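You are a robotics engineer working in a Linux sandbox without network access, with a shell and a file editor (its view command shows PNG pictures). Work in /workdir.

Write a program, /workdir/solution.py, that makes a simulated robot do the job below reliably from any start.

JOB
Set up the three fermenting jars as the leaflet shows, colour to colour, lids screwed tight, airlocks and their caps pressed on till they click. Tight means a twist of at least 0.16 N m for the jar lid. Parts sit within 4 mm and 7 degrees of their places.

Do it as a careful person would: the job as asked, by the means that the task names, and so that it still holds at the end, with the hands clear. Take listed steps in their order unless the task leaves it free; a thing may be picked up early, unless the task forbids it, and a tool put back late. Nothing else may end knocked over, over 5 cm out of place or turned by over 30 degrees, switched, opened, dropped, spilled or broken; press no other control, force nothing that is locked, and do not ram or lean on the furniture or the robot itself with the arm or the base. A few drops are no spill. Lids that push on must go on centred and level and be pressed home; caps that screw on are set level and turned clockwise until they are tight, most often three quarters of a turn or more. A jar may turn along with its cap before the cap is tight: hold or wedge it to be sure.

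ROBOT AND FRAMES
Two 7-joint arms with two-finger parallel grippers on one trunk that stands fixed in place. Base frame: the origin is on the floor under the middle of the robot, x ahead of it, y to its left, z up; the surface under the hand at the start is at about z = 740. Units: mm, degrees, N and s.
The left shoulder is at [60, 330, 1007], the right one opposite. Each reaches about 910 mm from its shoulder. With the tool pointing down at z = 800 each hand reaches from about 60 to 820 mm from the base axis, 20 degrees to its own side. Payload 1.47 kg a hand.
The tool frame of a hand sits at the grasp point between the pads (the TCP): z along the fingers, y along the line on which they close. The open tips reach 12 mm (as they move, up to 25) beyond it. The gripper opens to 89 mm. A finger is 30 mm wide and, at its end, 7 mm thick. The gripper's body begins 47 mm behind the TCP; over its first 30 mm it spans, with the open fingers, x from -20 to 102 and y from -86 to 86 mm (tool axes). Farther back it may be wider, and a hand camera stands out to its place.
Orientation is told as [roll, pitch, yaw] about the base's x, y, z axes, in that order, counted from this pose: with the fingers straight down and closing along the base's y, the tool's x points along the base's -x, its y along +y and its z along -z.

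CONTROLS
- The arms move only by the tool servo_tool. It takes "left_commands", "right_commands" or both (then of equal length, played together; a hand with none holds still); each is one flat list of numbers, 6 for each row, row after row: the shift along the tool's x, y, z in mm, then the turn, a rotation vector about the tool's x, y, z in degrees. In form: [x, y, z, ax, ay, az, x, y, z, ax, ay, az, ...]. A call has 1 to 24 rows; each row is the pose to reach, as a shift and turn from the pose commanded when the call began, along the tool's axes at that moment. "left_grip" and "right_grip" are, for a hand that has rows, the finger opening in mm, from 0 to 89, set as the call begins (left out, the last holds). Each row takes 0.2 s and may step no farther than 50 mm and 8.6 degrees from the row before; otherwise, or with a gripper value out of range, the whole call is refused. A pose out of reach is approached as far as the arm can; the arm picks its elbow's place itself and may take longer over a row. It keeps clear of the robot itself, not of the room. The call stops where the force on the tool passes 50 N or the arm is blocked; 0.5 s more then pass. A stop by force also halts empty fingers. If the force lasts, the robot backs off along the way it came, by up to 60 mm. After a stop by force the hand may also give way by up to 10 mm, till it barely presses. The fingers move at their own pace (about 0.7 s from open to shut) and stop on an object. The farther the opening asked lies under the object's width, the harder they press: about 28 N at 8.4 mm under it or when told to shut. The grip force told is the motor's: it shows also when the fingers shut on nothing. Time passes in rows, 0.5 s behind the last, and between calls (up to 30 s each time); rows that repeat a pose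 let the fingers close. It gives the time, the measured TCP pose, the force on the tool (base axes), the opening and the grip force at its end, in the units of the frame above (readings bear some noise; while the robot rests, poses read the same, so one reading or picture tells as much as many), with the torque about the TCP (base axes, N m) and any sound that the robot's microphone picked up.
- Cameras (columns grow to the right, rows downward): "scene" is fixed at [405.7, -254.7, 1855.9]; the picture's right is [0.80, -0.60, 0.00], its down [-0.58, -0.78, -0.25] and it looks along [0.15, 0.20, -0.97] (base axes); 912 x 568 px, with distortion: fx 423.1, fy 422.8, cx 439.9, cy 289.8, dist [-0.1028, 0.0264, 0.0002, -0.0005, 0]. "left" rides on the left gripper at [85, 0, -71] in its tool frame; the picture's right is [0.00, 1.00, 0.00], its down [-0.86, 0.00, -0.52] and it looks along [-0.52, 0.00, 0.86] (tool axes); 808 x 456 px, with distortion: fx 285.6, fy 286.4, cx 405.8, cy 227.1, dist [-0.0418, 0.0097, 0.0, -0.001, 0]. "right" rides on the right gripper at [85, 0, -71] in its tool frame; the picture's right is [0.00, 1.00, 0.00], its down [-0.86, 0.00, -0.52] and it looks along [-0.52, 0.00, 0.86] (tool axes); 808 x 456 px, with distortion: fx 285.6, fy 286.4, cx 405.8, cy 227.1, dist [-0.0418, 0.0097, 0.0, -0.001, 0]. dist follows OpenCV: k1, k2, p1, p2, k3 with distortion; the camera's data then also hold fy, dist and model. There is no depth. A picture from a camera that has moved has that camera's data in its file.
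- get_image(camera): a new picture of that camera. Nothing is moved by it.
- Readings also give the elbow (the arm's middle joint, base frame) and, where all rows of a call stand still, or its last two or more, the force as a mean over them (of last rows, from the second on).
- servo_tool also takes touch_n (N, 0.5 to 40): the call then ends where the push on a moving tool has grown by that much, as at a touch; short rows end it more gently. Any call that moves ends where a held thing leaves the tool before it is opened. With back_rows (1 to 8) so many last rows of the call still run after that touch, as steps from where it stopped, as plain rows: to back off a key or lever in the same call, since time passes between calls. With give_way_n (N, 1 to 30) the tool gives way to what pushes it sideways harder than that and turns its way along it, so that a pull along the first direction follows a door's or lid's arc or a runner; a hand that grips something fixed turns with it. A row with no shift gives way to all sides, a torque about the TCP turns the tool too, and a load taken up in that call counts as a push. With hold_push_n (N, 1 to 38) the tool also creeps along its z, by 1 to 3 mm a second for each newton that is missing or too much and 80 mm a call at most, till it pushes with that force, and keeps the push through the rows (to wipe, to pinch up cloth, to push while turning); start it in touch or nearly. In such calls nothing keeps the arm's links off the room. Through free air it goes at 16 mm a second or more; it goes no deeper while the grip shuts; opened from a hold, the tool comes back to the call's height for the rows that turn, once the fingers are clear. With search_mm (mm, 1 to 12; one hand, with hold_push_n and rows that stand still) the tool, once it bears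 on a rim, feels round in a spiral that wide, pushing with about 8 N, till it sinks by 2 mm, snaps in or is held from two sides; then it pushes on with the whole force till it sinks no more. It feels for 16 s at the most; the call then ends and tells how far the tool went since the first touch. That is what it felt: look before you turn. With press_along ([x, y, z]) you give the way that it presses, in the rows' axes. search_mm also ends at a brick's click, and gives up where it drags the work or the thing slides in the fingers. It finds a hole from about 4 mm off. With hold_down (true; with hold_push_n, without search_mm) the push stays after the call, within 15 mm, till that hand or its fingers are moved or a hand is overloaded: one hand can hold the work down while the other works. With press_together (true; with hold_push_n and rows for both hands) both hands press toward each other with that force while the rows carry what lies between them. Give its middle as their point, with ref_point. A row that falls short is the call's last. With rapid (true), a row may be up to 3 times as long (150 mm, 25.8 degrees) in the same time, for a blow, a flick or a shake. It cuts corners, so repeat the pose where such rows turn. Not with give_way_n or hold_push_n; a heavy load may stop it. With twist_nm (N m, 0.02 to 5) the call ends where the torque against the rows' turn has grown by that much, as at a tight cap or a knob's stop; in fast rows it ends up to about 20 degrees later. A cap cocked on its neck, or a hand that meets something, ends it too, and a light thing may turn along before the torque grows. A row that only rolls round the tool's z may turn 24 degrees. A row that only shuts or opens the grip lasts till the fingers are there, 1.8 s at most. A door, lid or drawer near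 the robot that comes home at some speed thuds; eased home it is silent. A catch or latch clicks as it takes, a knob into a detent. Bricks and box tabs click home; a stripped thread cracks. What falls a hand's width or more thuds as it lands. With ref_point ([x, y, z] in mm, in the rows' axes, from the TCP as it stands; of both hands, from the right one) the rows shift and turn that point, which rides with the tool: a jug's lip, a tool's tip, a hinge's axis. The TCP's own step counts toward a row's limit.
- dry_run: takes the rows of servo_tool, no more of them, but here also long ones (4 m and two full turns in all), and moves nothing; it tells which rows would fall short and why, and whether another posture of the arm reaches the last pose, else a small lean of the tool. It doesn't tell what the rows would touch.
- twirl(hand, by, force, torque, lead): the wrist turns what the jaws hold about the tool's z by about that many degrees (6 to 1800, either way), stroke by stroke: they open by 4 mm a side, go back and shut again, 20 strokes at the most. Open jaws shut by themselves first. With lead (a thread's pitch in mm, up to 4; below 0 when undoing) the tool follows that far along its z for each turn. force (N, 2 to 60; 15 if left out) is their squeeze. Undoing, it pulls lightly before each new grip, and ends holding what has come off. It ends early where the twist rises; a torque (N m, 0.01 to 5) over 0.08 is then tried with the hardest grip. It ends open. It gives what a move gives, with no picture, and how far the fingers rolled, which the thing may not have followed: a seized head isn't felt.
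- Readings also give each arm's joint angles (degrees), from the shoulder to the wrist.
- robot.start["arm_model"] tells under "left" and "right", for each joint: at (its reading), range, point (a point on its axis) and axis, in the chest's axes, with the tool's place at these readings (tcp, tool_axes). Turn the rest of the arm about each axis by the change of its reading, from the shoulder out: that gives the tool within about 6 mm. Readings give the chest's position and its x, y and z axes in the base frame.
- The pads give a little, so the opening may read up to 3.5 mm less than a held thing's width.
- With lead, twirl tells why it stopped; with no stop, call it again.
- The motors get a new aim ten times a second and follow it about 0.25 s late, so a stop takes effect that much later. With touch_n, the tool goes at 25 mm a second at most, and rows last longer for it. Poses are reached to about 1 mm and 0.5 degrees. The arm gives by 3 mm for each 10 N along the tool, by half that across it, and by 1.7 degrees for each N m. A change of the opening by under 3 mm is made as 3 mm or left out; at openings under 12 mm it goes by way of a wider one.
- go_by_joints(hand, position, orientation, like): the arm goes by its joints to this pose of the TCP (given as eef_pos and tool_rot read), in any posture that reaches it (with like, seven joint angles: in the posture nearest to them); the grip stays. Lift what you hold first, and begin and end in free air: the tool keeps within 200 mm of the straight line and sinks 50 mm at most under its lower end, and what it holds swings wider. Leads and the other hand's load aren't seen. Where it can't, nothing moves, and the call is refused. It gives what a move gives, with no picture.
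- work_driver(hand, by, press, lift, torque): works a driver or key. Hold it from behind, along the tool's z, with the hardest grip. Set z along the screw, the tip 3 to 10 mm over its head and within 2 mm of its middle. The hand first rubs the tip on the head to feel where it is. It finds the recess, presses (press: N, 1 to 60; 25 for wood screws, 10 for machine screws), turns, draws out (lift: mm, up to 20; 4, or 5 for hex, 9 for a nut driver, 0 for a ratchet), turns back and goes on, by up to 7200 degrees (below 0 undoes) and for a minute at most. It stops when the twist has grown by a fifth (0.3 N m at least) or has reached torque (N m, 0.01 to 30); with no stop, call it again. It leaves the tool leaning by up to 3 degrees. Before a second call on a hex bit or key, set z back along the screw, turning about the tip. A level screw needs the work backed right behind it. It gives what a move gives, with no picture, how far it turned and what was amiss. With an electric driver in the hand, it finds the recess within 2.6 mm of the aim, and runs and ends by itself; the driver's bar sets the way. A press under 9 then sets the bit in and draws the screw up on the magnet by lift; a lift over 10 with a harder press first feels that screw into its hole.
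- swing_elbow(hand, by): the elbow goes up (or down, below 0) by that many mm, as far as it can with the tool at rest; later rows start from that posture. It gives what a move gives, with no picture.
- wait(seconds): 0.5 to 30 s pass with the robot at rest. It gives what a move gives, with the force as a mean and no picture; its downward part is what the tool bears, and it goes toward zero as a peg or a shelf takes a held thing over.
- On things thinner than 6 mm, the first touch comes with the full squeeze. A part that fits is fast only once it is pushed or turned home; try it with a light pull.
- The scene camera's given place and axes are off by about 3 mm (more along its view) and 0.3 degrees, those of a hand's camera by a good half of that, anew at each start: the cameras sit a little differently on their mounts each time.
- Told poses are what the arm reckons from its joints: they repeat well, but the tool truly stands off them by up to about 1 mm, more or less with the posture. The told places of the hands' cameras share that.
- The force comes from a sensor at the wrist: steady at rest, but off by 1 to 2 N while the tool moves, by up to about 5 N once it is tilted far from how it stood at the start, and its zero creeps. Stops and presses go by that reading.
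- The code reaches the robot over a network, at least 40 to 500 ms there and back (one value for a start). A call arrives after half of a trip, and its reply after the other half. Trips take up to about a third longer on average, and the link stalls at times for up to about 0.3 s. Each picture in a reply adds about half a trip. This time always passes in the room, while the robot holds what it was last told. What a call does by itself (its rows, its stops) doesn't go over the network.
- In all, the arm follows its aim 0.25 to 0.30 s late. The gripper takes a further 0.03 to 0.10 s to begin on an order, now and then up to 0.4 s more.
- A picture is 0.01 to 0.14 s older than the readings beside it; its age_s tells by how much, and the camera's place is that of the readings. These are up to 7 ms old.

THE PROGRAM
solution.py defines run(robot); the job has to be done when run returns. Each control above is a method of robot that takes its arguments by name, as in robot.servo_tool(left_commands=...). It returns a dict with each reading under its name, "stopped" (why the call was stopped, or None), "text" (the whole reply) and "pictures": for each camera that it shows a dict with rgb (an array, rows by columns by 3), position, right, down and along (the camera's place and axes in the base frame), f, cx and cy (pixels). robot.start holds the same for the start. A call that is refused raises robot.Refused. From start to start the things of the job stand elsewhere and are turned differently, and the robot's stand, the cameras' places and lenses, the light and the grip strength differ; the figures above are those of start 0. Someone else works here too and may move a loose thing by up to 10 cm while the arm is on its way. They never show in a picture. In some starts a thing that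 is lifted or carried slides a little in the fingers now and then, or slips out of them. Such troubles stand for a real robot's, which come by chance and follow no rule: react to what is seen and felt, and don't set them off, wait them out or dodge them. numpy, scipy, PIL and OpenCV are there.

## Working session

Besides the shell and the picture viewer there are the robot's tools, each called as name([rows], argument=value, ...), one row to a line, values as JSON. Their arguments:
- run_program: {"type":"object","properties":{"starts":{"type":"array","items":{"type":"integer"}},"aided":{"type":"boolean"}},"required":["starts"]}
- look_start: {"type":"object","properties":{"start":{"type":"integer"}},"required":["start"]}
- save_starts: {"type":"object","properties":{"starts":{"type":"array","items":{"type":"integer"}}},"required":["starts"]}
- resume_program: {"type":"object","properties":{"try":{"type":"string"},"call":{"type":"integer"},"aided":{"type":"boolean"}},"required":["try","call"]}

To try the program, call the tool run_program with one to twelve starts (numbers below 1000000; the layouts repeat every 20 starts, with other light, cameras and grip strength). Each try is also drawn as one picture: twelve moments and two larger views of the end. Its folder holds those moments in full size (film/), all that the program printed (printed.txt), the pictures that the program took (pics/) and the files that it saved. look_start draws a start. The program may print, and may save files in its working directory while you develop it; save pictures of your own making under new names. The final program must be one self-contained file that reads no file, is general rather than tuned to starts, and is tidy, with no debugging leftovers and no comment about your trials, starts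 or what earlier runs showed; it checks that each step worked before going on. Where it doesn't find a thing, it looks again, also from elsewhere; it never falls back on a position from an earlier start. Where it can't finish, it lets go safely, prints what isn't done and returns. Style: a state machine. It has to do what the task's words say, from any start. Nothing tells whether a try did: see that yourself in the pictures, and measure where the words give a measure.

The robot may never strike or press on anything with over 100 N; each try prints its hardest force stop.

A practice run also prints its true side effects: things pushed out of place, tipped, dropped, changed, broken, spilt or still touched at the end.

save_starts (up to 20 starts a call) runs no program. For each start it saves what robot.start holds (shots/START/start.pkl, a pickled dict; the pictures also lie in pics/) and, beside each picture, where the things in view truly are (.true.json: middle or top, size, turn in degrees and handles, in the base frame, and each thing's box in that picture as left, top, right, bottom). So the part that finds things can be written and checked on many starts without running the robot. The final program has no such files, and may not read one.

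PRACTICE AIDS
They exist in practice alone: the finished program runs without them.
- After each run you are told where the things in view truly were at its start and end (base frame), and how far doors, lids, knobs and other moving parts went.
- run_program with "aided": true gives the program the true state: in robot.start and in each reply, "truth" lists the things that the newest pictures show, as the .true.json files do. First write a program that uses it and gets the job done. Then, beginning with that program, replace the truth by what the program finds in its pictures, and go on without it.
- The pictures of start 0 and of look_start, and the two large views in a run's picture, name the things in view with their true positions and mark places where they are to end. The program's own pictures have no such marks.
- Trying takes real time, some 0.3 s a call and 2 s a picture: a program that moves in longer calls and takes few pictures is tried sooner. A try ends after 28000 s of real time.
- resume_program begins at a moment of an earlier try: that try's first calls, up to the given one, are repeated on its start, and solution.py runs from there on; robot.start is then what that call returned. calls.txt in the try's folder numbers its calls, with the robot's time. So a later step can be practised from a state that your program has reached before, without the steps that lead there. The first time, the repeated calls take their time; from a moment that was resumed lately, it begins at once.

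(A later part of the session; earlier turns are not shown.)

```bash
cd /workdir; cat src/c_vision*
```

```text
# ---------------------------------------------------------------- pictures

# Colours relative to the table's: a stretch in log(red / green) and log(blue / green), how far
# a colour may lie from it, and the range of its log brightness.
PALETTE = {
    "table": ((-0.02, -0.04), (0.0, 0.04), 0.04, (-0.4, 0.3)),
    "green": ((-0.68, -0.33), (-0.38, -0.05), 0.12, (-1.6, 0.3)),
    "purple": ((0.32, 0.85), (0.12, 0.60), 0.11, (-1.6, 0.3)),
    "orange": ((0.50, -0.62), (0.24, -0.22), 0.09, (-0.9, 0.4)),
    "cabbage": ((-0.23, -0.22), (-0.15, 0.00), 0.05, (-0.7, 0.5)),
    "beetroot": ((0.15, 0.22), (0.90, 0.60), 0.13, (-1.8, -0.25)),
    "carrot": ((0.15, -0.12), (0.42, -0.60), 0.10, (-0.9, 0.3)),
    "brown": ((0.11, -0.04), (0.20, -0.18), 0.05, (-0.8, 0.1)),
    "walnut": ((0.26, -0.03), (0.40, -0.22), 0.08, (-1.6, -0.3)),
    "stone": ((-0.06, 0.11), (-0.10, 0.18), 0.035, (-0.5, 0.5)),
    "white": ((-0.11, 0.23), (-0.15, 0.29), 0.04, (0.05, 1.0)),
    "black": ((-0.12, 0.25), (0.00, 0.05), 0.18, (-4.0, -0.6)),
    "shade": ((0.00, 0.00), (0.25, -0.25), 0.20, (-4.0, -0.6)),
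}
SIGHT_STEPS = np.cumsum(np.linspace(1.2, 12, 26))
STILL = np.zeros((1, 3))
ON_TABLE = np.array([8, 8, 0.01, 0.01, 0.01, 15])
FREE = np.array([6, 6, 4, 8, 8, 12])
MOUNT_SLACK = np.array([1.5, 1.5, 3.0, 0.2, 0.2, 0.2])


def sample(image, pixels):
    """The image at pixels (rows x columns x 2), interpolated."""
    return cv2.remap(image, pixels.astype(np.float32), None, cv2.INTER_LINEAR)


class Camera:
    """What has been learnt about a camera: how it sits on its mount, and the table's colour."""

    def __init__(self):
        self.error = np.zeros(6)
        self.table_colours = []


class Shot:
    """A picture from a hand's camera."""

    def __init__(self, picture, camera, opening):
        self.camera, self.picture = camera, picture
        axes = np.transpose([picture[name] for name in ("right", "down", "along")])
        self.told = pose(picture["position"], orthogonal(axes))
        self.tones = self.rgb() @ np.float32([[0.3, 0.8, 0.4], [0.5, -0.8, 0.4], [0.2, 0, -0.8]])
        self.recalibrate()
        self.clear = self.mask_hand(opening)
        self.note_table()
        self.likeness = {}

    def rgb(self):
        return cv2.GaussianBlur(self.picture["rgb"].astype(np.float32), (0, 0), 0.7)

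    def recalibrate(self):
        self.pose = nudged(self.told, self.camera.error)
        self.place = self.pose[:3, 3]

    def through_lens(self, local):
        picture = self.picture
        k1, k2, p1, p2, k3 = picture["dist"]
        depth = np.maximum(local[..., 2], 0.35 * norm(local) + 1e-6)
        x, y = local[..., 0] / depth, local[..., 1] / depth
        square = x * x + y * y
        scale = 1 + square * (k1 + square * (k2 + square * k3))
        return np.stack(
            [picture["cx"] + picture["f"] * (x * scale + 2 * p1 * x * y + p2 * (square + 2 * x * x)),
             picture["cy"] + picture["fy"] * (y * scale + p1 * (square + 2 * y * y) + 2 * p2 * x * y)],
            -1)

    def project(self, points):
        return self.through_lens((points - self.place) @ self.pose[:3, :3])

    def slopes(self, points):
        """How the pixels of points move with them (points x 2 x 3)."""
        moved = self.project(points[:, None] + 0.1 * np.eye(3)) - self.project(points)[:, None]
        return 10 * moved.transpose(0, 2, 1)

    def mask_hand(self, opening):
        mask = np.zeros(self.tones.shape[:2], np.uint8)
        mask[3:-24, 3:-3] = 1
        for piece in finger_pieces(opening):
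            pixels = self.through_lens(apply(inverse(CAMERA_MOUNT), skin(piece, 30)))
            cv2.fillConvexPoly(mask, cv2.convexHull(pixels.round().astype(np.int32)), 0)
        return cv2.erode(mask, np.ones((7, 7), np.uint8)).astype(bool)

    def covered(self, shape, frame):
        corners = cv2.convexHull(self.project(apply(frame, shape.points)).round().astype(np.int32))
        return cv2.fillConvexPoly(np.zeros(self.clear.shape, np.uint8), corners, 1)

    def without(self, things):
        """The pixels that show neither the hand nor one of the things."""
        return np.uint8(self.clear & (sum(self.covered(thing.shape, thing.pose) for thing in things) == 0))

    def at(self, image, pixels):
        """The image at the nearest pixels; those outside count as its border."""
        columns = pixels[..., 0].round().clip(0, image.shape[1] - 1).astype(int)
        rows = pixels[..., 1].round().clip(0, image.shape[0] - 1).astype(int)
        return image[rows, columns]

    def note_table(self):
        pixels = self.project(table_grid((300, 800), (-450, 450), 10).reshape(-1, 3))
        colours = self.at(self.rgb(), pixels[self.at(self.clear, pixels)])
        if len(colours) > 600:
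            self.camera.table_colours.append(np.median(colours, 0))

    @cached_property
    def shades(self):
        """Each pixel's colour and brightness, relative to the table around it."""
        logs = np.log((self.rgb() + 6) / np.float32(np.median(self.camera.table_colours, 0) + 6))
        red, blue, bright = logs[..., 0] - logs[..., 1], logs[..., 2] - logs[..., 1], logs.mean(2)
        table = ((np.hypot(red, blue) < 0.08) & self.clear).astype(np.float32)[::4, ::4]
        around = (cv2.GaussianBlur(bright[::4, ::4] * table, (0, 0), 10)
                  / (cv2.GaussianBlur(table, (0, 0), 10) + 0.01))
        return np.float16([red, blue, bright - cv2.resize(around, bright.shape[::-1])])

    def colour(self, name):
        """How much each pixel looks like a colour of the palette, from 0 to 255."""
        if name not in self.likeness:
            start, end, width, (dark, light) = PALETTE[name]
            red, blue, bright = np.float32(self.shades)
            red, blue, line = red - start[0], blue - start[1], np.float32(end) - np.float32(start)
            share = ((red * line[0] + blue * line[1]) / (line @ line)).clip(0, 1)
            off = ((red - share * line[0]) ** 2 + (blue - share * line[1]) ** 2) / width ** 2
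            off += ((bright - bright.clip(dark, light)) / 0.15) ** 2
            self.likeness[name] = np.uint8(255 * np.exp(-off / 2) * self.clear)
        return self.likeness[name]

    def shows(self, colour, points):
        """How much of a colour shows at points, from 0 to 1."""
        return self.at(self.colour(colour), self.project(points)) / 255

    @cached_property
    def grain(self):
        """The direction of the edges near each pixel as a doubled angle, by their strength."""
        sharp = self.tones - cv2.GaussianBlur(self.tones, (0, 0), 3)
        across, down = (cv2.Sobel(sharp, cv2.CV_32F, *order) / 8 for order in ((1, 0), (0, 1)))
        xx, yy, xy = (across * across).sum(2), (down * down).sum(2), (across * down).sum(2)
        xx, yy, xy = (cv2.GaussianBlur(part, (0, 0), 1.0) for part in (xx, yy, xy))
        grain = np.stack([xx - yy, 2 * xy], 2) / (xx + yy + 4)[..., None]
        return np.float16(cv2.GaussianBlur(grain, (0, 0), 0.8) * self.clear[..., None])

    def find_edges(self, pixels, normals, reach):
        """How far along each normal the nearest clear edge lies (pixels), and its strength."""
        steps = np.arange(-2 * reach - 3, 2 * reach + 3.5) / 2
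        tones = sample(self.tones, pixels[:, None] + normals[:, None] * steps[:, None])
        change, steps = norm(tones[:, 2:] - tones[:, :-2]), steps[2:-2]
        before, middle, after = change[:, :-2], change[:, 1:-1], change[:, 2:]
        strength = np.where((middle >= before) & (middle >= after), middle ** 2 / (middle ** 2 + 25), 0)
        best = np.argmax(strength * middle ** 0.5 * np.exp(-(steps / reach) ** 2), 1)
        chosen = np.arange(len(pixels)), best
        fine = (after - before) / np.maximum(4 * middle - 2 * (before + after), 1e-6)
        return steps[best] + 0.5 * fine[chosen].clip(-0.5, 0.5), strength[chosen]


def table_grid(xs, ys, spacing, height=TABLE):
    return np.stack(np.meshgrid(np.arange(*xs, spacing), np.arange(*ys, spacing), [height],
                                indexing="ij"), -1)[:, :, 0].astype(float)


# ---------------------------------------------------------------- matching shapes to pictures

Outline = namedtuple("Outline", "points pixels normals share")


def in_sight(shot, points, others):
    """Which points neither the hand nor one of the other things hides."""
    seen = shot.at(shot.clear, shot.project(points))
    rays = unit(shot.place - points)
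    for other in others:
        offsets = other.middle - points
        along = np.sum(offsets * rays, 1)
        near = seen & (norm(offsets - along.clip(0)[:, None] * rays) < other.shape.size)
        if near.any():
            spread = along[near, None] + np.linspace(-1, 1, 24) * other.shape.size
            steps = np.hstack([np.tile(SIGHT_STEPS[:8], (near.sum(), 1)), spread.clip(2)])
            probes = points[near, None] + rays[near, None] * steps[..., None]
            seen[near] = ~other.shape.hides(apply(inverse(other.pose), probes)).any(1)
    return seen


def outline(shot, shape, frame, others=()):
    """The edges that a shape shows in a picture, and what share of them isn't hidden."""
    eye = apply(inverse(frame), shot.place)
    points, tangents = shape.edges(eye)
    steps = np.r_[SIGHT_STEPS, -SIGHT_STEPS[:3 * shape.smooth]]
    facing = ~shape.hides(points[:, None] + unit(eye - points)[:, None] * steps[:, None]).any(1)
    points, tangents = apply(frame, points[facing]), tangents[facing] @ frame[:3, :3].T
    seen = in_sight(shot, points, others)
    points, tangents = points[seen], tangents[seen]
    pixels = shot.project(points)
    along = unit(shot.project(points + 0.2 * tangents) - pixels)
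    return Outline(points, pixels, along[:, ::-1] * (1, -1), seen.mean())


def worth(shot, shape, frame, others=()):
    """How good a look a picture gives of a shape: whole and near is best."""
    middle = apply(frame, shape.middle)
    points = apply(frame, shape.points[::max(1, len(shape.points) // 24)])
    return in_sight(shot, points, others).mean() ** 2 / max(norm(middle - shot.place), 200) ** 2


def best_shots(shots, shape, frame, others, count):
    values = np.array([worth(shot, shape, frame, others) for shot in shots])
    return [shots[i] for i in np.argsort(-values)[:count] if values[i] > 0.2 * values.max()]


def edge_scores(shots, shape, frame, others, shifts=STILL):
    """How well the edges match, from 0 to 1, for a shape shifted in a number of ways."""
    edges, count = np.zeros(len(shifts)), 20
    for shot in shots:
        line = outline(shot, shape, frame, others)
        pixels = line.pixels + np.einsum("pij,sj->spi", shot.slopes(line.points), shifts)
        x, y = line.normals.T
        edges += np.einsum("spi,pi->s", shot.at(shot.grain, pixels), np.c_[x * x - y * y, 2 * x * y])
        count += len(x)
    return np.maximum(edges / count, 0)


def scores(shots, shape, frame, others, shifts=STILL):
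    """How well edges and colours match together."""
    colours, count = np.zeros(len(shifts)), 1
    for shot in shots:
        for colour, points in shape.spots_from(apply(inverse(frame), shot.place) - shape.middle):
            points = apply(frame, points)
            points = points[in_sight(shot, points, others)]
            colours += shot.shows(colour, points + shifts[:, None]).sum(1)
            count += len(points)
    return edge_scores(shots, shape, frame, others, shifts) * np.sqrt(colours / count + 0.02)


def snap(thing, shots, others):
    """Shifts and turns a thing a little on the table, to where its edges are sharpest."""
    shifts = table_grid((-7, 7.1), (-7, 7.1), 0.7, 0).reshape(-1, 3)
    yaws = sorted(range(-12, 13, 2), key=abs) if thing.shape.period or thing.pose[2, 2] < 0.99 else [0]
    frames = [turned_about(thing.pose, thing.middle, yaw) for yaw in yaws]
    table, counts = np.zeros((len(frames), len(shifts))), np.full((len(frames), 1), 20)
    for (index, frame), shot in itertools.product(enumerate(frames), shots):
        line = outline(shot, thing.shape, frame, others)
        if len(line.points):
            pixels = line.pixels + np.einsum("pij,sj->spi", shot.slopes(line.points), shifts)
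            across, along = (norm(sample(shot.tones, pixels + step) - sample(shot.tones, pixels - step)) ** 2
                             for step in (0.7 * line.normals, line.normals[:, ::-1] * (0.7, -0.7)))
            table[index] += ((across - along) / (across + along + 36)).sum(1)
            counts[index] += len(line.points)
    table = table / counts - 0.001 * norm(shifts)
    turn_index, shift_index = np.unravel_index(table.argmax(), table.shape)
    thing.pose = shifted(frames[turn_index], shifts[shift_index])
    adjust([(thing, shots, ON_TABLE)], others, reaches=(2, 1.5, 1.5))


def adjust(looks, others, cameras=(), axes=np.eye(3), reaches=(5, 3, 2, 1.5, 1.5)):
    """Moves things, and the given cameras on their mounts, till the edges fit the pictures.

    A look is a thing, its shots and how far it may shift and turn along the given axes.
    """
    slack = np.concatenate([look[2] for look in looks] + [MOUNT_SLACK] * len(cameras))
    total = np.concatenate([np.zeros(6 * len(looks))] + [camera.error for camera in cameras])
    for reach in reaches:
        normal, pull = np.diag(1 / slack ** 2), -total / slack ** 2
        for index, (thing, shots, _) in enumerate(looks):
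            for shot in shots:
                line = outline(shot, thing.shape, thing.pose, [o for o in others if o is not thing])
                if len(line.points) < 6:
                    continue
                offsets, strength = shot.find_edges(line.pixels, line.normals, reach)
                weights = strength / (1 + (2.5 * offsets / reach) ** 2) / (0.5 * reach) ** 2
                slopes = np.einsum("pi,pij->pj", line.normals, shot.slopes(line.points))
                rows = leverage(line.points, slopes, thing.middle, axes)
                columns = 6 * index + np.arange(6)
                if shot.camera in cameras:
                    rows = np.c_[rows, -leverage(line.points, slopes, shot.place, shot.pose[:3, :3])]
                    columns = np.r_[columns, 6 * (len(looks) + cameras.index(shot.camera)) + np.arange(6)]
                normal[np.ix_(columns, columns)] += (rows.T * weights) @ rows
                pull[columns] += rows.T @ (weights * offsets)
        steps = np.linalg.solve(normal, pull)
        total += steps
        for (thing, _, _), step in zip(looks, steps.reshape(-1, 6)):
            about = pose(thing.middle, axes)
            thing.pose = nudged(about, step) @ inverse(about) @ thing.pose
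        for camera, error in zip(cameras, total[6 * len(looks):].reshape(-1, 6)):
            camera.error = error.copy()
        for shot in {shot for look in looks for shot in look[1]}:
            shot.recalibrate()


def leverage(points, slopes, centre, axes):
    return np.c_[slopes @ axes, np.radians(np.cross(points - centre, slopes)) @ axes]


def resting_turns(shape, rest, step):
    """The yaws at which a resting shape looks different, so that its ends move by a step."""
    period = shape.period if abs(rest[2, 2]) > 0.99 else 360
    count = max(1, int(np.radians(period) * shape.size / step))
    return np.arange(count) * period / count


class Chart:
    """What the shots show of an area of the table, where no known thing is in the way."""

    CELL = 4

    def __init__(self, shots, area, known):
        self.shots, self.open = shots, [shot.without(known) for shot in shots]
        self.grid = table_grid(*area, self.CELL)
        self.sights, self.shares = {}, {}

    def sight(self, level):
        """For each shot the pixels of the grid at a height, and how much each of them counts."""
        if level not in self.sights:
            points = (self.grid + UP * level).astype(np.float32)
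            self.sights[level] = []
            for shot, mask in zip(self.shots, self.open):
                pixels = shot.project(points).astype(np.float32)
                near = sample(mask, pixels) * (350 / norm(points - shot.place).clip(300)) ** 3
                self.sights[level].append((shot, pixels, near.astype(np.float32)))
        return self.sights[level]

    def share(self, colour, height):
        """How much of a colour shows at each place of the grid, at some height over the table."""
        level = 14 * round(height / 14)
        if (colour, level) not in self.shares:
            sights = self.sight(level)
            total = sum(near * sample(shot.colour(colour), pixels) for shot, pixels, near in sights)
            share = total / 255 / (0.1 + sum(near for _, _, near in sights))
            self.shares[colour, level] = cv2.GaussianBlur(share, (0, 0), 0.7)
        return self.shares[colour, level]

    def pattern(self, colour, points):
        """For each place of the grid, the share of a colour at points given relative to it."""
        total = 0.0
        for x, y, height in points:
            shift = np.float32([[1, 0, round(-y / self.CELL)], [0, 1, round(-x / self.CELL)]])
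            total += cv2.warpAffine(self.share(colour, height), shift, self.grid.shape[1::-1],
                                    flags=cv2.INTER_NEAREST)
        return total / len(points)

    def seeds(self, shape, rest, count):
        """The places where the colours of a resting shape show best, with table around them."""
        outward = np.array(dots(1, 0, 12))
        extents = apply(rest, shape.points) @ outward.T
        around = (apply(rest, shape.points)[extents.argmax(0)] + 10 * outward) * (1, 1, 0)
        under = apply(rest, 0.8 * shape.points[::8] + 0.2 * shape.middle) * (1, 1, 0)
        peaks = 0.0
        for yaw in resting_turns(shape, rest, 10):
            frame = upright(0, yaw)
            shares = [self.pattern(colour, apply(frame @ rest, points)) + 0.02
                      for colour, points in shape.spots_from(rest[2, :3])]
            footprint = (self.pattern("table", apply(frame, around))
                         * (1 - self.pattern("table", apply(frame, under))))
            peaks = np.maximum(peaks, np.prod(shares, 0) ** (1 / len(shares)) * footprint)
        peaks[:6] = peaks[-6:] = peaks[:, :6] = peaks[:, -6:] = 0
        found, least = [], max(0.3 * peaks.max(), 0.015)
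        while len(found) < count and peaks.max() > least:
            found.append(self.grid[np.unravel_index(peaks.argmax(), peaks.shape)])
            peaks[norm(self.grid - found[-1]) < 16] = 0
        return found

    def bare_around(self, shape, frame):
        """How much of what borders on a shape is table, and not more of the same thing."""
        bare, count = 0.0, 1
        for shot, mask in zip(self.shots, self.open):
            inner, outer = (cv2.dilate(shot.covered(shape, frame), np.ones((size, size))) for size in (5, 13))
            border = (outer > inner) & (mask > 0)
            bare, count = bare + shot.colour("table")[border].sum() / 255, count + border.sum()
        return bare / count

    def table_area(self):
        """The ranges in x and y over which the table shows."""
        table = self.share("table", 0) > 0.5
        return np.array([np.array(places[count > 0.25 * count.max()][[0, -1]]) for places, count in
                         ((self.grid[:, 0, 0], table.sum(1)), (self.grid[0, :, 1], table.sum(0)))])


def match(shots, shape, rest, place, others, slack=ON_TABLE, radius=15.0, spacing=2.5):
    """Scores and poses of the best fits of a shape that rests near a place, one for each way round."""
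    frames = [upright(place, yaw) @ rest for yaw in resting_turns(shape, rest, 2.5 * spacing)]
    shots = best_shots(shots, shape, frames[0], others, 3)
    if not shots:
        return
    frames.sort(key=lambda frame: -colour_share(shots, shape, frame))
    shifts = table_grid((-radius, radius + 1), (-radius, radius + 1), spacing, 0).reshape(-1, 3)
    table = np.array([scores(shots, shape, frame, others, shifts) for frame in frames[:16]])
    turn_index, shift_index = np.unravel_index(table.argmax(), table.shape)
    trial = Thing("trial", shape)
    trial.pose = shifted(frames[turn_index], shifts[shift_index])
    for _ in range(2 if abs(rest[2, 2]) < 0.2 else 1):
        adjust([(trial, shots, slack)], others)
        yield scores(shots, shape, trial.pose, others)[0], trial.pose
        trial.pose = turned_about(trial.pose, trial.middle, 180)


def colour_share(shots, shape, frame):
    return sum(shot.shows(colour, apply(frame, points)).sum()
               for shot in shots for colour, points in shape.spots_from(frame[2, :3]))


def share_at(shots, colour, points):
    """How much of a colour the shots show at points, on average."""
    return (sum(shot.shows(colour, points) for shot in shots)
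            / (0.5 + sum(shot.at(shot.clear, shot.project(points)).astype(int) for shot in shots)))
```

```bash
cd /workdir; cat src/d_world*
```

```text
# ---------------------------------------------------------------- what is where

FOUND = 0.2     # the least score of a thing that is there
SHARP = 0.45    # the edge score that tells so even where glare hides its colour
MOVED_BY = 130.0
NEARLY_STILL = np.array([2, 2, 0.01, 0.01, 0.01, 1])
IN_POCKET = np.array([0.5, 0.5, 0.3, 0.01, 0.01, 2])
IN_PLACE = np.array([1, 1, 0.5, 1, 1, 2])


def square(centre, reach):
    return np.array([(middle - reach, middle + reach) for middle in centre[:2]])


class World:
    """The things of the job, as far as they have been found."""

    def __init__(self):
        self.leaflet, self.rack = Thing("leaflet", LEAFLET), Thing("rack", RACK)
        self.stand = Thing("stand", STAND)
        self.jars = [Thing(FILLINGS[c] + " jar", jar_shape(c)) for c in COLOURS]
        self.weights = [Thing("weight", WEIGHT) for _ in COLOURS]
        self.lids = [Thing(c + " lid", lid_shape(c)) for c in COLOURS]
        self.cups = [Thing(c + " airlock", cup_shape(c)) for c in COLOURS]
        self.bells = [Thing("bell", BELL) for _ in COLOURS]
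        self.caps = [Thing(c + " cap", cap_shape(c)) for c in COLOURS]
        self.slate, self.tamper = Thing("slate", SLATE), Thing("tamper", TAMPER)
        self.parts = [*self.jars, *self.weights, *self.lids, *self.cups, *self.bells, *self.caps,
                      self.slate, self.tamper]
        self.things = [self.leaflet, self.stand, self.rack, *self.parts]
        self.on_stand = []
        self.table = np.array([(150.0, 1150.0), (-900.0, 900.0)])

    def known(self, *besides):
        return [thing for thing in self.things if thing.pose is not None and thing not in besides]

    def loose(self, *besides):
        return self.known(self.leaflet, self.stand, self.rack, *self.on_stand, *besides)

    def missing(self):
        return [thing for thing in (self.stand, *self.parts) if thing.pose is None]

    def seek_leaflet(self, shots):
        """Finds the leaning sheet as a gap in the table's colour, and then by its edges."""
        sheet = apply(LEAFLET.rest, [(x, 0, z) for x in np.linspace(-195, 195, 7) for z in (15, 50, 150)])
        before = [(x, -20, 0) for x in np.linspace(-200, 200, 9)]
        beside = [(x, 0, 0) for x in (-260, -235, 235, 260)]
        places = table_grid(*(self.table - [(0, 100), (-180, 180)]), 15).reshape(-1, 3)

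        def table_at(points, yaw):
            return share_at(shots, "table", places[:, None] + apply(upright(0, yaw), points)).mean(1)

        yaws = np.arange(-120, -59, 6)
        shares = np.array([(1 - table_at(sheet, yaw)) ** 3 * table_at(before, yaw)
                           * (0.3 + table_at(beside, yaw)) for yaw in yaws])
        offers = []
        for _ in range(3):
            yaw_index, place_index = np.unravel_index(shares.argmax(), shares.shape)
            place, yaw = places[place_index], yaws[yaw_index]
            shares[:, norm(places - place) < 50] = 0
            for reach in (32, 12):
                shifts = table_grid(*square((0, 0), reach), reach / 8, 0).reshape(-1, 3)
                turns = yaw + np.linspace(-1, 1, 9) * reach / 4
                table = np.array([edge_scores(shots, LEAFLET, upright(place, angle) @ LEAFLET.rest, [], shifts)
                                  for angle in turns])
                yaw_index, shift_index = np.unravel_index(table.argmax(), table.shape)
                place, yaw = place + shifts[shift_index], turns[yaw_index]
            offers.append((table.max(), upright(place, yaw) @ LEAFLET.rest))
        score, frame = max(offers, key=lambda offer: offer[0])
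        if score > 1.5 * FOUND:
            self.leaflet.pose = frame

    def seek(self, things, shots, area=None, spare=3, fallen=False):
        """Gives those things that have no place the best free ones that the shots show."""
        things = [thing for thing in things if thing.pose is None]
        if not things:
            return
        limits = self.table + (-40 * fallen, 40 * fallen)
        chart = Chart(shots, limits if area is None else area.clip(*limits.T[..., None]), self.known())
        offers = []
        for shape, count in Counter(thing.shape for thing in things).items():
            fits = [fit for rest in (shape.rest, *(shape.falls if fallen else ()))
                    for place in chart.seeds(shape, rest, count + spare)
                    for fit in match(shots, shape, rest, place, self.known())]
            fits += self.propped_fits(shape, chart) if fallen else []
            for score, frame in (fit for fit in fits if fit[0] > FOUND):
                rank = score * (chart.bare_around(shape, frame) ** 2 if fallen else 1)
                offers += [(rank * thing.trust(frame), score, frame, thing)
                           for thing in things if thing.shape is shape]
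        for _, score, frame, thing in sorted(offers, key=lambda offer: -offer[0]):
            if thing.pose is None and self.is_free(thing.shape, frame):
                thing.pose, thing.score = frame, score

    def propped_fits(self, shape, chart):
        """Scores and poses of a shape where it may lean on another thing."""
        others = self.known()
        for slant in shape.slants:
            for place in chart.seeds(shape, slant, 2):
                if any(other.distance(place + 10 * UP) < shape.size for other in others):
                    for score, frame in match(chart.shots, shape, slant, place, others, FREE):
                        points = apply(frame, shape.points)
                        if self.clearance(points[None])[0] < 12 and points[:, 2].min() > TABLE - 3:
                            yield 0.75 * score, frame

    def seek_all(self, shots):
        if self.leaflet.pose is None:
            self.seek_leaflet(shots)
        self.seek([self.stand], shots)
        for spare in (2, 5, 9):
            self.seek([self.rack, *self.parts], shots, spare=spare)

    def is_free(self, shape, frame):
        points = apply(frame, np.vstack([(shape.points + shape.middle) / 2, shape.middle]))
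        return all(other.distance(points).min() > 0 for other in self.known())

    def calibrate(self, shots):
        """Fits the things near a camera and its place on its mount together."""
        looks = [(thing, [shot for shot in shots if norm(thing.middle - shot.place) < 420], ON_TABLE)
                 for thing in self.known(self.leaflet, *self.on_stand)]
        adjust(looks, self.known(), [shots[0].camera], reaches=(3, 3, 2, 2, 1.5, 1.5))
        for shot in shots:
            shot.recalibrate()

    def measure(self, thing, shots, slack=ON_TABLE, axes=np.eye(3)):
        """Fits a thing anew where it is thought to be. Tells whether it is there."""
        before, others = thing.pose, self.known(thing)
        adjust([(thing, shots, slack)], others, axes=axes)
        thing.score = scores(shots, thing.shape, thing.pose, others)[0]
        found = thing.score > FOUND or edge_scores(shots, thing.shape, thing.pose, others)[0] > SHARP
        if not found:
            thing.pose = before
        elif thing is self.stand:
            self.carry_along(before)
        return found

    def carry_along(self, before):
        """Moves the parts on the stand as the stand has moved from an earlier pose."""
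        for part in self.on_stand:
            part.pose = self.stand.pose @ inverse(before) @ part.pose

    def follow(self, thing, shots):
        """Finds a loose thing where it was or where it has been moved. Tells whether it did."""
        if self.measure(thing, shots):
            return True
        before, fallen = thing.pose, thing.fallen
        area = square(thing.middle, MOVED_BY + thing.shape.size)
        riders = self.on_stand if thing is self.stand else []
        poses = [rider.pose for rider in riders]
        for unknown in (thing, *riders):
            unknown.pose = None
        self.seek([thing], shots, area, fallen=fallen)
        found = thing.pose is not None
        if not found:
            thing.pose = before
        for rider, frame in zip(riders, poses):
            rider.pose = thing.pose @ inverse(before) @ frame
        return found

    def locate(self, support, shots):
        """Measures the stand, and a part on it. Tells whether one of them is where it was."""
        found, height = self.measure(self.stand, shots, NEARLY_STILL), support.pose[2, 3]
        if support is not self.stand and self.measure(support, shots, IN_POCKET):
            found, support.pose[2, 3] = True, height
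        return found

    def sits(self, part, shots, *besides):
        """Whether the shots show a part on the stand where it should be, and upright."""
        self.measure(self.stand, shots, NEARLY_STILL)
        trial, others = Thing("trial", part.shape), self.known(part, *besides)
        trial.pose = part.pose
        adjust([(trial, shots, IN_PLACE)], others)
        part.score = scores(shots, part.shape, trial.pose, others)[0]
        return (part.score > 0.75 * FOUND and norm(trial.middle - part.middle) < 3
                and angle_between(trial.pose[:3, 2], UP) < 4)

    def shows_well(self, shot, thing):
        return worth(shot, thing.shape, thing.pose, self.known(thing)) > 0.5 / 330 ** 2

    def refresh(self, shot, *besides):
        """Keeps track of the loose things that a picture shows well."""
        for thing in self.known(self.leaflet, *self.on_stand, *besides):
            if self.shows_well(shot, thing):
                self.follow(thing, [shot])

    def review(self, shots, area):
        """Forgets the loose parts that no longer show, and seeks the missing ones, fallen or not."""
        for part in self.loose():
            good = [shot for shot in shots if self.shows_well(shot, part)]
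            if len(good) > 1 and not self.measure(part, good):
                part.pose = None
        self.seek(self.missing(), shots, area, spare=6, fallen=True)

    def clearance(self, points, *besides):
        """How far each set of points stays from the things, up to 30 mm."""
        flat = points.reshape(-1, 3)
        distances = np.full(len(flat), 30.0)
        for thing in self.known(*besides):
            extent = apply(thing.pose, thing.shape.points)
            near = np.flatnonzero(flat[:, 2] < extent[:, 2].max() + 30)
            for axis in (0, 1):
                near = near[abs(flat[near, axis] - thing.middle[axis]) < thing.shape.size + 30]
            margin = 12 if thing is self.leaflet else 0
            distances[near] = np.minimum(distances[near], thing.distance(flat[near]) - margin)
        return distances.reshape(points.shape[:-1]).min(-1)

    def roof(self, points, *besides):
        """The height at which points pass over everything, even if it has been moved a little."""
        roof = np.full(len(points), TABLE + 30)
        for thing in self.known(self.leaflet, *besides):
            top = apply(thing.pose, thing.shape.points)[:, 2].max()
            near = norm(points[:, :2] - thing.middle[:2]) < thing.shape.size + 80
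            roof[near] = roof[near].clip(top + 14)
        if self.leaflet.pose is not None:
            ground = upright(self.leaflet.pose[:3, 3], heading(self.leaflet.pose[:3, 0]))
            x, y, _ = apply(inverse(ground), points).T
            slope = np.where(abs(x) < 245, TABLE + ((y + 25) * np.tan(np.radians(60))).clip(0, 290), 0)
            roof = np.maximum(roof, slope)
        return roof
```

```bash
cd /workdir; cat src/e_arm*
```

```text
# ---------------------------------------------------------------- an arm

FLANGE, WRIST_OFFSET, UPPER_ARM, FOREARM = 247.0, 76.0, 297.0, 351.5
FOREARM_SKEW = 12.5
REACH_MARGIN, LEAST_BEND = 6.0, 10.0
PLAIN_POSTURE = [0, -5, 0, 115, 0, 70, 0]
IN_HAND = np.array([0.3, 0.1, 0.3, 0.1, 0.8, 0.1])
BODY = np.vstack([skin(piece, 16) for piece in BODY_PIECES]
                 + [dots(46, -back, 12) for back in range(160, 300, 22)])

# Poses of the tool in a part's frame, with the fingers shut to a width across its axis.
Grips = namedtuple("Grips", "width poses")


@cache
def hand_points(opening):
    return np.vstack([BODY, *(skin(piece, 8) for piece in finger_pieces(opening))])


def placed(frames, points):
    """The points as each of the frames carries them (frames x points x 3)."""
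    frames = np.asarray(frames)
    return points @ frames[..., :3, :3].swapaxes(-1, -2) + frames[..., None, :3, 3]


def line(start, end, step, sweep=None):
    """Poses from one to another, a step apart at most, turning by the sweep about the vertical."""
    (yaw, lean), (end_yaw, end_lean) = yaw_and_lean(start[:3, :3]), yaw_and_lean(end[:3, :3])
    sweep = wrap(end_yaw - yaw) if sweep is None else sweep
    shift = end[:3, 3] - start[:3, 3]
    count = int(1 + max(norm(shift) / step, np.hypot(sweep, norm(end_lean - lean)) / 7.5))
    return [pose(start[:3, 3] + share * shift,
                 tool_axes(yaw + share * sweep, lean + share * (end_lean - lean)))
            for share in np.arange(1, count + 1) / count]


class Linkage:
    """The joints of an arm: what it reaches, and how it will move to get there."""

    def __init__(self, start, side):
        model = start["arm_model"][side]
        chest = pose(start["chest position"], orthogonal(np.transpose(start["chest axes"])))
        self.sign = 1 if side == "left" else -1
        self.places = apply(chest, model["point"])
        self.axes = unit(np.array(model["axis"]) @ chest[:3, :3].T)
        self.tool = chest @ pose(model["tcp"], orthogonal(np.transpose(model["tool_axes"])))
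        self.readings, self.limits = np.array(model["at"]), np.array(model["range"]).T
        self.shoulder = self.places[0]

    def to_flange(self, frames):
        return frames[..., :3, 3] - FLANGE * frames[..., :3, 2] - self.shoulder

    def spare_reach(self, frames):
        span = self.to_flange(frames)
        along = np.sum(span * frames[..., :3, 2], -1)
        across = np.sqrt(np.sum(span ** 2, -1) - along ** 2)
        return UPPER_ARM + FOREARM - np.hypot(along, across - WRIST_OFFSET)

    def bend(self, frames):
        """About how far the tool is bent from the forearm, with the elbow up."""
        span, z = self.to_flange(frames), frames[..., :3, 2]
        forearm = span
        for _ in range(3):
            wrist = span - WRIST_OFFSET * unit(np.cross(np.cross(z, forearm), z))
            along = (norm(wrist) + (FOREARM ** 2 - UPPER_ARM ** 2) / norm(wrist))[..., None] / 2
            down = unit(np.cross(np.cross(UP, wrist), wrist))
            forearm = along * unit(wrist) + np.sqrt((FOREARM ** 2 - along ** 2).clip(0)) * down
        return angle_between(forearm, z) - FOREARM_SKEW

    def twist(self, frames):
        """About how far the wrist is turned from the middle of its range."""
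        x, z = frames[..., :3, 0], frames[..., :3, 2]
        level = x - (z - UP) * (x[..., 2] / (z[..., 2] - 1 - 1e-9))[..., None]
        return wrap(heading(level) - heading(self.to_flange(frames)))

    def within_reach(self, frame):
        """The pose, leant outward and at last drawn inward till the arm reaches it."""
        outward = unit(self.to_flange(frame) * (1, 1, 0))
        lean = pose(axes=turn(0.5 * np.cross(outward, UP)))
        while self.spare_reach(frame) < REACH_MARGIN - 1:
            if angle_between(frame[:3, 2], -UP) < 60:
                frame = pose(frame[:3, 3], (lean @ frame)[:3, :3])
            else:
                frame = shifted(frame, -outward)
        return frame

    def untwisted(self, frame, limit=135):
        twist = self.twist(frame)
        return pose(frame[:3, 3], turn(UP * (np.clip(twist, -limit, limit) - twist)) @ frame[:3, :3])

    def chain(self, joints):
        """The tool's pose, and the places and the axes of the joints, at given readings."""
        axes, shift, places, directions = np.eye(3), np.zeros(3), [], []
        turns = turn(self.axes * (joints - self.readings)[:, None])
        for place, axis, own in zip(self.places, self.axes, turns):
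            places.append(axes @ place + shift)
            directions.append(axes @ axis)
            axes = axes @ own
            shift = places[-1] - axes @ place
        return pose(shift, axes) @ self.tool, np.array(places), np.array(directions)

    def elbow_swing(self, places):
        """The elbow's angle from its highest place, the way it swings, and its radius."""
        span = unit(places[4] - self.shoulder)
        out = places[3] - self.shoulder
        out = out - span * (out @ span)
        top = unit(UP - span * span[2])
        angle = np.degrees(np.arctan2(np.cross(out, top) @ span, out @ top))
        return angle, unit(np.cross(span, out)), norm(out)

    def follow(self, joints, goal, plain):
        """The joints after the least motion to a pose nearby, kept to the plain posture or not."""
        for _ in range(3):
            tool, places, axes = self.chain(joints)
            effects = np.vstack([np.cross(axes, tool[:3, 3] - places).T, 300 * axes.T,
                                 30 * plain * np.eye(7)[2]])
            errors = np.r_[goal[:3, 3] - tool[:3, 3],
                           300 * np.radians(turn_vector(goal[:3, :3] @ tool[:3, :3].T)),
                           30 * plain * np.radians(np.clip(-joints[2], -4, 4))]
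            damped = effects @ effects.T + 15 ** 2 * np.eye(7)
            joints = joints + np.degrees(effects.T @ np.linalg.solve(damped, errors))
        return joints

    def forearm(self, joints):
        """The middles of balls, 50 mm in radius, that cover the wrist and the forearm."""
        _, places, axes = self.chain(joints)
        along = unit(places[3] - places[4])
        along = axes[4] * np.sign(axes[4] @ along)
        return [places[4] + back * along + aside * axes[5]
                for back in range(0, 340, 55) for aside in (-45, 0, 45)]


class Arm:
    """An arm with its hand and camera, and what the hand holds."""

    def __init__(self, robot, side, world):
        self.robot, self.side, self.world = robot, side, world
        self.linkage, self.camera = Linkage(robot.start, side), Camera()
        self.sign = self.linkage.sign
        self.load = self.hold = None
        self.width, self.clicked = 0.0, False
        self.read(robot.start)
        self.aim = self.at

    def read(self, reply):
        side = self.side
        axes = Rotation.from_euler("xyz", reply[side + "_tool_rot"], degrees=True).as_matrix()
        self.at = pose(reply[side + "_eef_pos"], axes @ TOOL_DOWN)
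        self.joints = np.array(reply[side + "_joint angles"])
        self.opening, self.force = reply[side + "_opening"], np.array(reply[side + "_wrist_force"])
        self.clicked |= any(word in str(reply.get("heard")) for word in ("snap", "click"))
        if self.load:
            self.load.pose = self.at @ self.hold
        return reply

    def servo(self, frames, grip=None, **options):
        """Plays poses as rows. Tells why it was stopped, if it was."""
        rows = np.concatenate([step_between(self.aim, frame) for frame in frames])
        options[self.side + "_commands"] = rows.tolist()
        if grip is not None:
            options[self.side + "_grip"] = float(np.clip(grip, 0, 89))
        stopped = self.read(self.robot.servo_tool(**options))["stopped"]
        self.aim = self.at if stopped else frames[-1]
        return stopped

    def move(self, frames, grip=None):
        """Follows poses through free air, and keeps the elbow up and away from the room."""
        while frames:
            self.raise_elbow()
            rows = frames[:self.safe_rows(frames[:22])]
            frames = frames[len(rows):]
            stopped = self.servo(rows + rows[-1:] * (0 if frames else 2), grip)
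            if not (stopped or frames) and 3 < self.shortfall() < 15:
                self.aim = self.at
                stopped = self.servo(line(self.aim, rows[-1], 20) + rows[-1:] * 2)
            if stopped or self.shortfall() > (15 if frames else 5):
                self.aim = self.at
                raise Trouble(f"the {self.side} arm did not get there ({stopped})")

    def shortfall(self):
        return norm(self.at[:3, 3] - self.aim[:3, 3])

    def raise_elbow(self):
        places = self.linkage.chain(self.joints)[1]
        angle, _, radius = self.linkage.elbow_swing(places)
        if abs(angle) > 30 or self.sign * places[3, 1] > 410:
            drop = radius * (1 - np.cos(np.radians(angle)))
            self.read(self.robot.swing_elbow(hand=self.side, by=float(drop + 10)))

    def safe_rows(self, frames):
        joints = self.joints
        for count, frame in enumerate(frames):
            joints = self.linkage.follow(joints, frame, plain=False)
            places = self.linkage.chain(joints)[1]
            if count and (abs(self.linkage.elbow_swing(places)[0]) > 45
                          or self.sign * places[3, 1] > 450):
                return count
        return len(frames)

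    def outline(self):
        """Points all over the hand and its load, in the tool's frame."""
        points = hand_points(round(self.opening))
        return np.vstack([points, apply(self.hold, self.load.shape.points)]) if self.load else points

    def route(self, goal, step=40.0):
        """Poses that lead up, across above everything, and down to the goal."""
        linkage, start = self.linkage, self.aim
        wrist = self.sign * self.joints[6]
        sweep = (linkage.twist(goal) - wrist - wrap(linkage.twist(start) - wrist)
                 + heading(linkage.to_flange(goal)) - heading(linkage.to_flange(start)))
        ends = [start, goal]
        while True:
            across = [linkage.within_reach(frame) for frame in [ends[0], *line(*ends, step, sweep)]]
            points = placed(across, self.outline()[::3]).reshape(-1, 3)
            lack = np.max(self.world.roof(points, self.load) - points[:, 2])
            if lack < 2:
                break
            level = min(end[2, 3] for end in ends) + min(lack, 25)
            ends = [shifted(end, UP * max(level - end[2, 3], 0)) for end in ends]
        way = line(start, ends[0], step) + across if ends[0][2, 3] > start[2, 3] else across[1:]
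        if ends[1][2, 3] > goal[2, 3]:
            near = shifted(goal, UP * min(ends[1][2, 3] - goal[2, 3], 50))
            way += [ends[1], *line(ends[1], near, step), *line(near, goal, 18)]
        return self.rows_through(way)

    def rows_through(self, frames):
        way = [self.aim, *map(self.linkage.within_reach, frames)]
        return [row for here, there in zip(way, way[1:]) for row in line(here, there, 48)]

    def reaches(self, goal):
        """Whether the joints allow the way to a pose, with the forearm clear of things."""
        joints, balls = self.joints, []
        low, high = self.linkage.limits + [[8], [-12]]
        low[5] = LEAST_BEND
        low, high = np.minimum(low, joints - 4), np.maximum(high, joints + 4)
        for frame in self.route(goal):
            joints = self.linkage.follow(joints, frame, plain=True)
            miss = step_between(self.linkage.chain(joints)[0], frame)
            if norm(miss) > 8 or np.any(joints < low) or np.any(joints > high):
                return False
            balls += self.linkage.forearm(joints)
        balls = np.array(balls)
        return balls[:, 2].min() > TABLE + 55 and all(
            thing.distance(balls).min() > 50 for thing in self.world.known(self.load))

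    def go(self, goal, grip=None):
        self.move(self.route(goal, 32.0 if self.load else 45.0), grip)

    def step_to(self, goal):
        if self.linkage.spare_reach(goal) < 0:
            raise Trouble(f"the {self.side} arm is too short")
        self.move(line(self.aim, goal, 20))

    def rise(self, by):
        self.move(self.rows_through(line(self.aim, shifted(self.aim, UP * by), 20)))

    def back_off(self):
        """Rises a little from wherever the hand has come to rest, even if it leans on something."""
        self.aim = self.at
        self.servo([shifted(self.aim, UP * 12)] * 3)
        self.aim = self.at

    def lower(self, goal, force, step=4.0):
        """Goes straight down to a pose, or till it touches with a force. Tells whether it did."""
        self.aim = self.at
        depth = self.at[2, 3] - goal[2, 3]
        frames = line(shifted(goal, UP * depth), goal, max(step, depth / 21))
        stopped = self.servo(frames + frames[-1:], touch_n=force)
        if stopped and "as much as was asked" in stopped:
            self.aim = shifted(goal, UP * (self.at[2, 3] - goal[2, 3]))
        elif stopped:
            raise Trouble(f"the {self.side} hand was stopped ({stopped})")
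        return bool(stopped)

    def press(self):
        """Presses straight down, more firmly each time, till something clicks."""
        for force in (28, 38):
            if not self.clicked and not self.lower(shifted(self.aim, -force * UP), force, step=1.0):
                self.servo([shifted(self.aim, UP * (self.at[2, 3] - self.aim[2, 3]))] * 2)

    def drag(self, by):
        """Draws what lies under the fingertips along the table."""
        frames = line(self.aim, shifted(self.aim, by), 2)
        self.servo([self.aim] * 4 + frames + frames[-1:] * 3, hold_push_n=7,
                   press_along=(-self.aim[2, :3]).tolist())
        self.aim = self.at
        self.let_go()

    def twirl(self, by, torque):
        """Turns what is between the fingers. Tells how far, and whether it ended at the torque."""
        reply = self.robot.twirl(hand=self.side, by=by, force=25, torque=torque, lead=3 * np.sign(by))
        self.read(reply)
        self.aim = self.at
        return abs(reply.get("fingers rolled", 0)), "torque asked" in str(reply["stopped"])

        self.servo([self.aim] * 2, opening)

    def take(self, part, grip, width):
        self.width = width
        self.set_grip(width - 10)
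        if not self.holds():
            self.set_grip(max(self.opening, width) + 9)
            raise Trouble(f"the fingers missed the {part.name}")
        self.load, self.hold = part, inverse(grip)

    @property
    def grips(self):
        return Grips(self.width, inverse(self.hold)[None])

    def holds(self):
        return max(self.width - 5, 1.2) < self.opening < self.width + 3.5

    def let_go(self):
        self.load = None
        self.set_grip(self.opening + 9)

    def check_load(self, shot):
        """Finds how the load sits in the fingers. Tells how far it has slid or turned."""
        part, axes, others = self.load, self.at[:3, :3], self.world.known(self.load)
        if not self.holds():
            raise Trouble(f"the {part.name} has left the fingers")
        slides = np.array([(x, 0, z) for x in range(-12, 13) for z in range(-8, 17)]) @ axes.T
        pads, angles = self.at @ pose(15 * UP), np.arange(-24, 25, 4)
        frames = [nudged(pads, (0, 0, 0, 0, angle, 0)) @ inverse(pads) @ part.pose for angle in angles]
        table = np.array([edge_scores([shot], part.shape, frame, others, slides) for frame in frames])
        table -= 0.008 * np.abs(slides[:, 2]) + 0.025 * norm(slides[:, :2]) + 0.01 * np.abs(angles)[:, None]
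        angle, slide = np.unravel_index(table.argmax(), table.shape)
        part.pose = shifted(frames[angle], slides[slide])
        adjust([(part, [shot], IN_HAND)], others, axes=axes)
        before, self.hold = self.hold, inverse(self.at) @ part.pose
        return norm(step_between(inverse(before), inverse(self.hold)))

    def look(self):
        self.aim = self.at
        picture = self.robot.get_image(camera=self.side)["pictures"][self.side]
        return Shot(picture, self.camera, self.opening)

    def view(self, point, yaw=None):
        """Takes a picture with the tool pointing down, at a point or as near above it as is safe."""
        yaw = yaw_and_lean(self.aim[:3, :3])[0] if yaw is None else yaw
        frame = self.linkage.within_reach(self.linkage.untwisted(pose(point, tool_axes(yaw))))
        points = apply(frame, self.outline())
        lack = np.max(self.world.roof(points, self.load) - points[:, 2], initial=0)
        self.go(shifted(frame, UP * lack))
        return self.look()

    def views_around(self, point, height):
        """Pictures of a place from three sides."""
        ahead = heading(point - self.linkage.shoulder) + 180
        return [self.view(np.r_[point[:2], TABLE + height], ahead + twist) for twist in (-120, 0, 120)]

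    @property
    def crooked(self):
        return abs(self.joints[2]) > 55 or self.joints[5] < LEAST_BEND

    def straighten(self):
        """Brings the arm back to the plain posture, with its elbow over the line to the hand."""
        place = [480, 280 * self.sign, 1070]
        self.go(pose(place, tool_axes(180)))
        with suppress(self.robot.Refused):
            self.read(self.robot.go_by_joints(hand=self.side, position=place, orientation=[0, 0, 180],
                                              like=PLAIN_POSTURE))
        self.aim = self.at

    def park(self):
        goal = pose((470, 460 * self.sign, 1010), tool_axes(180 + 18 * self.sign))
        if norm(self.aim[:3, 3] - goal[:3, 3]) > 20:
            if self.crooked:
                self.straighten()
            self.go(goal)
```

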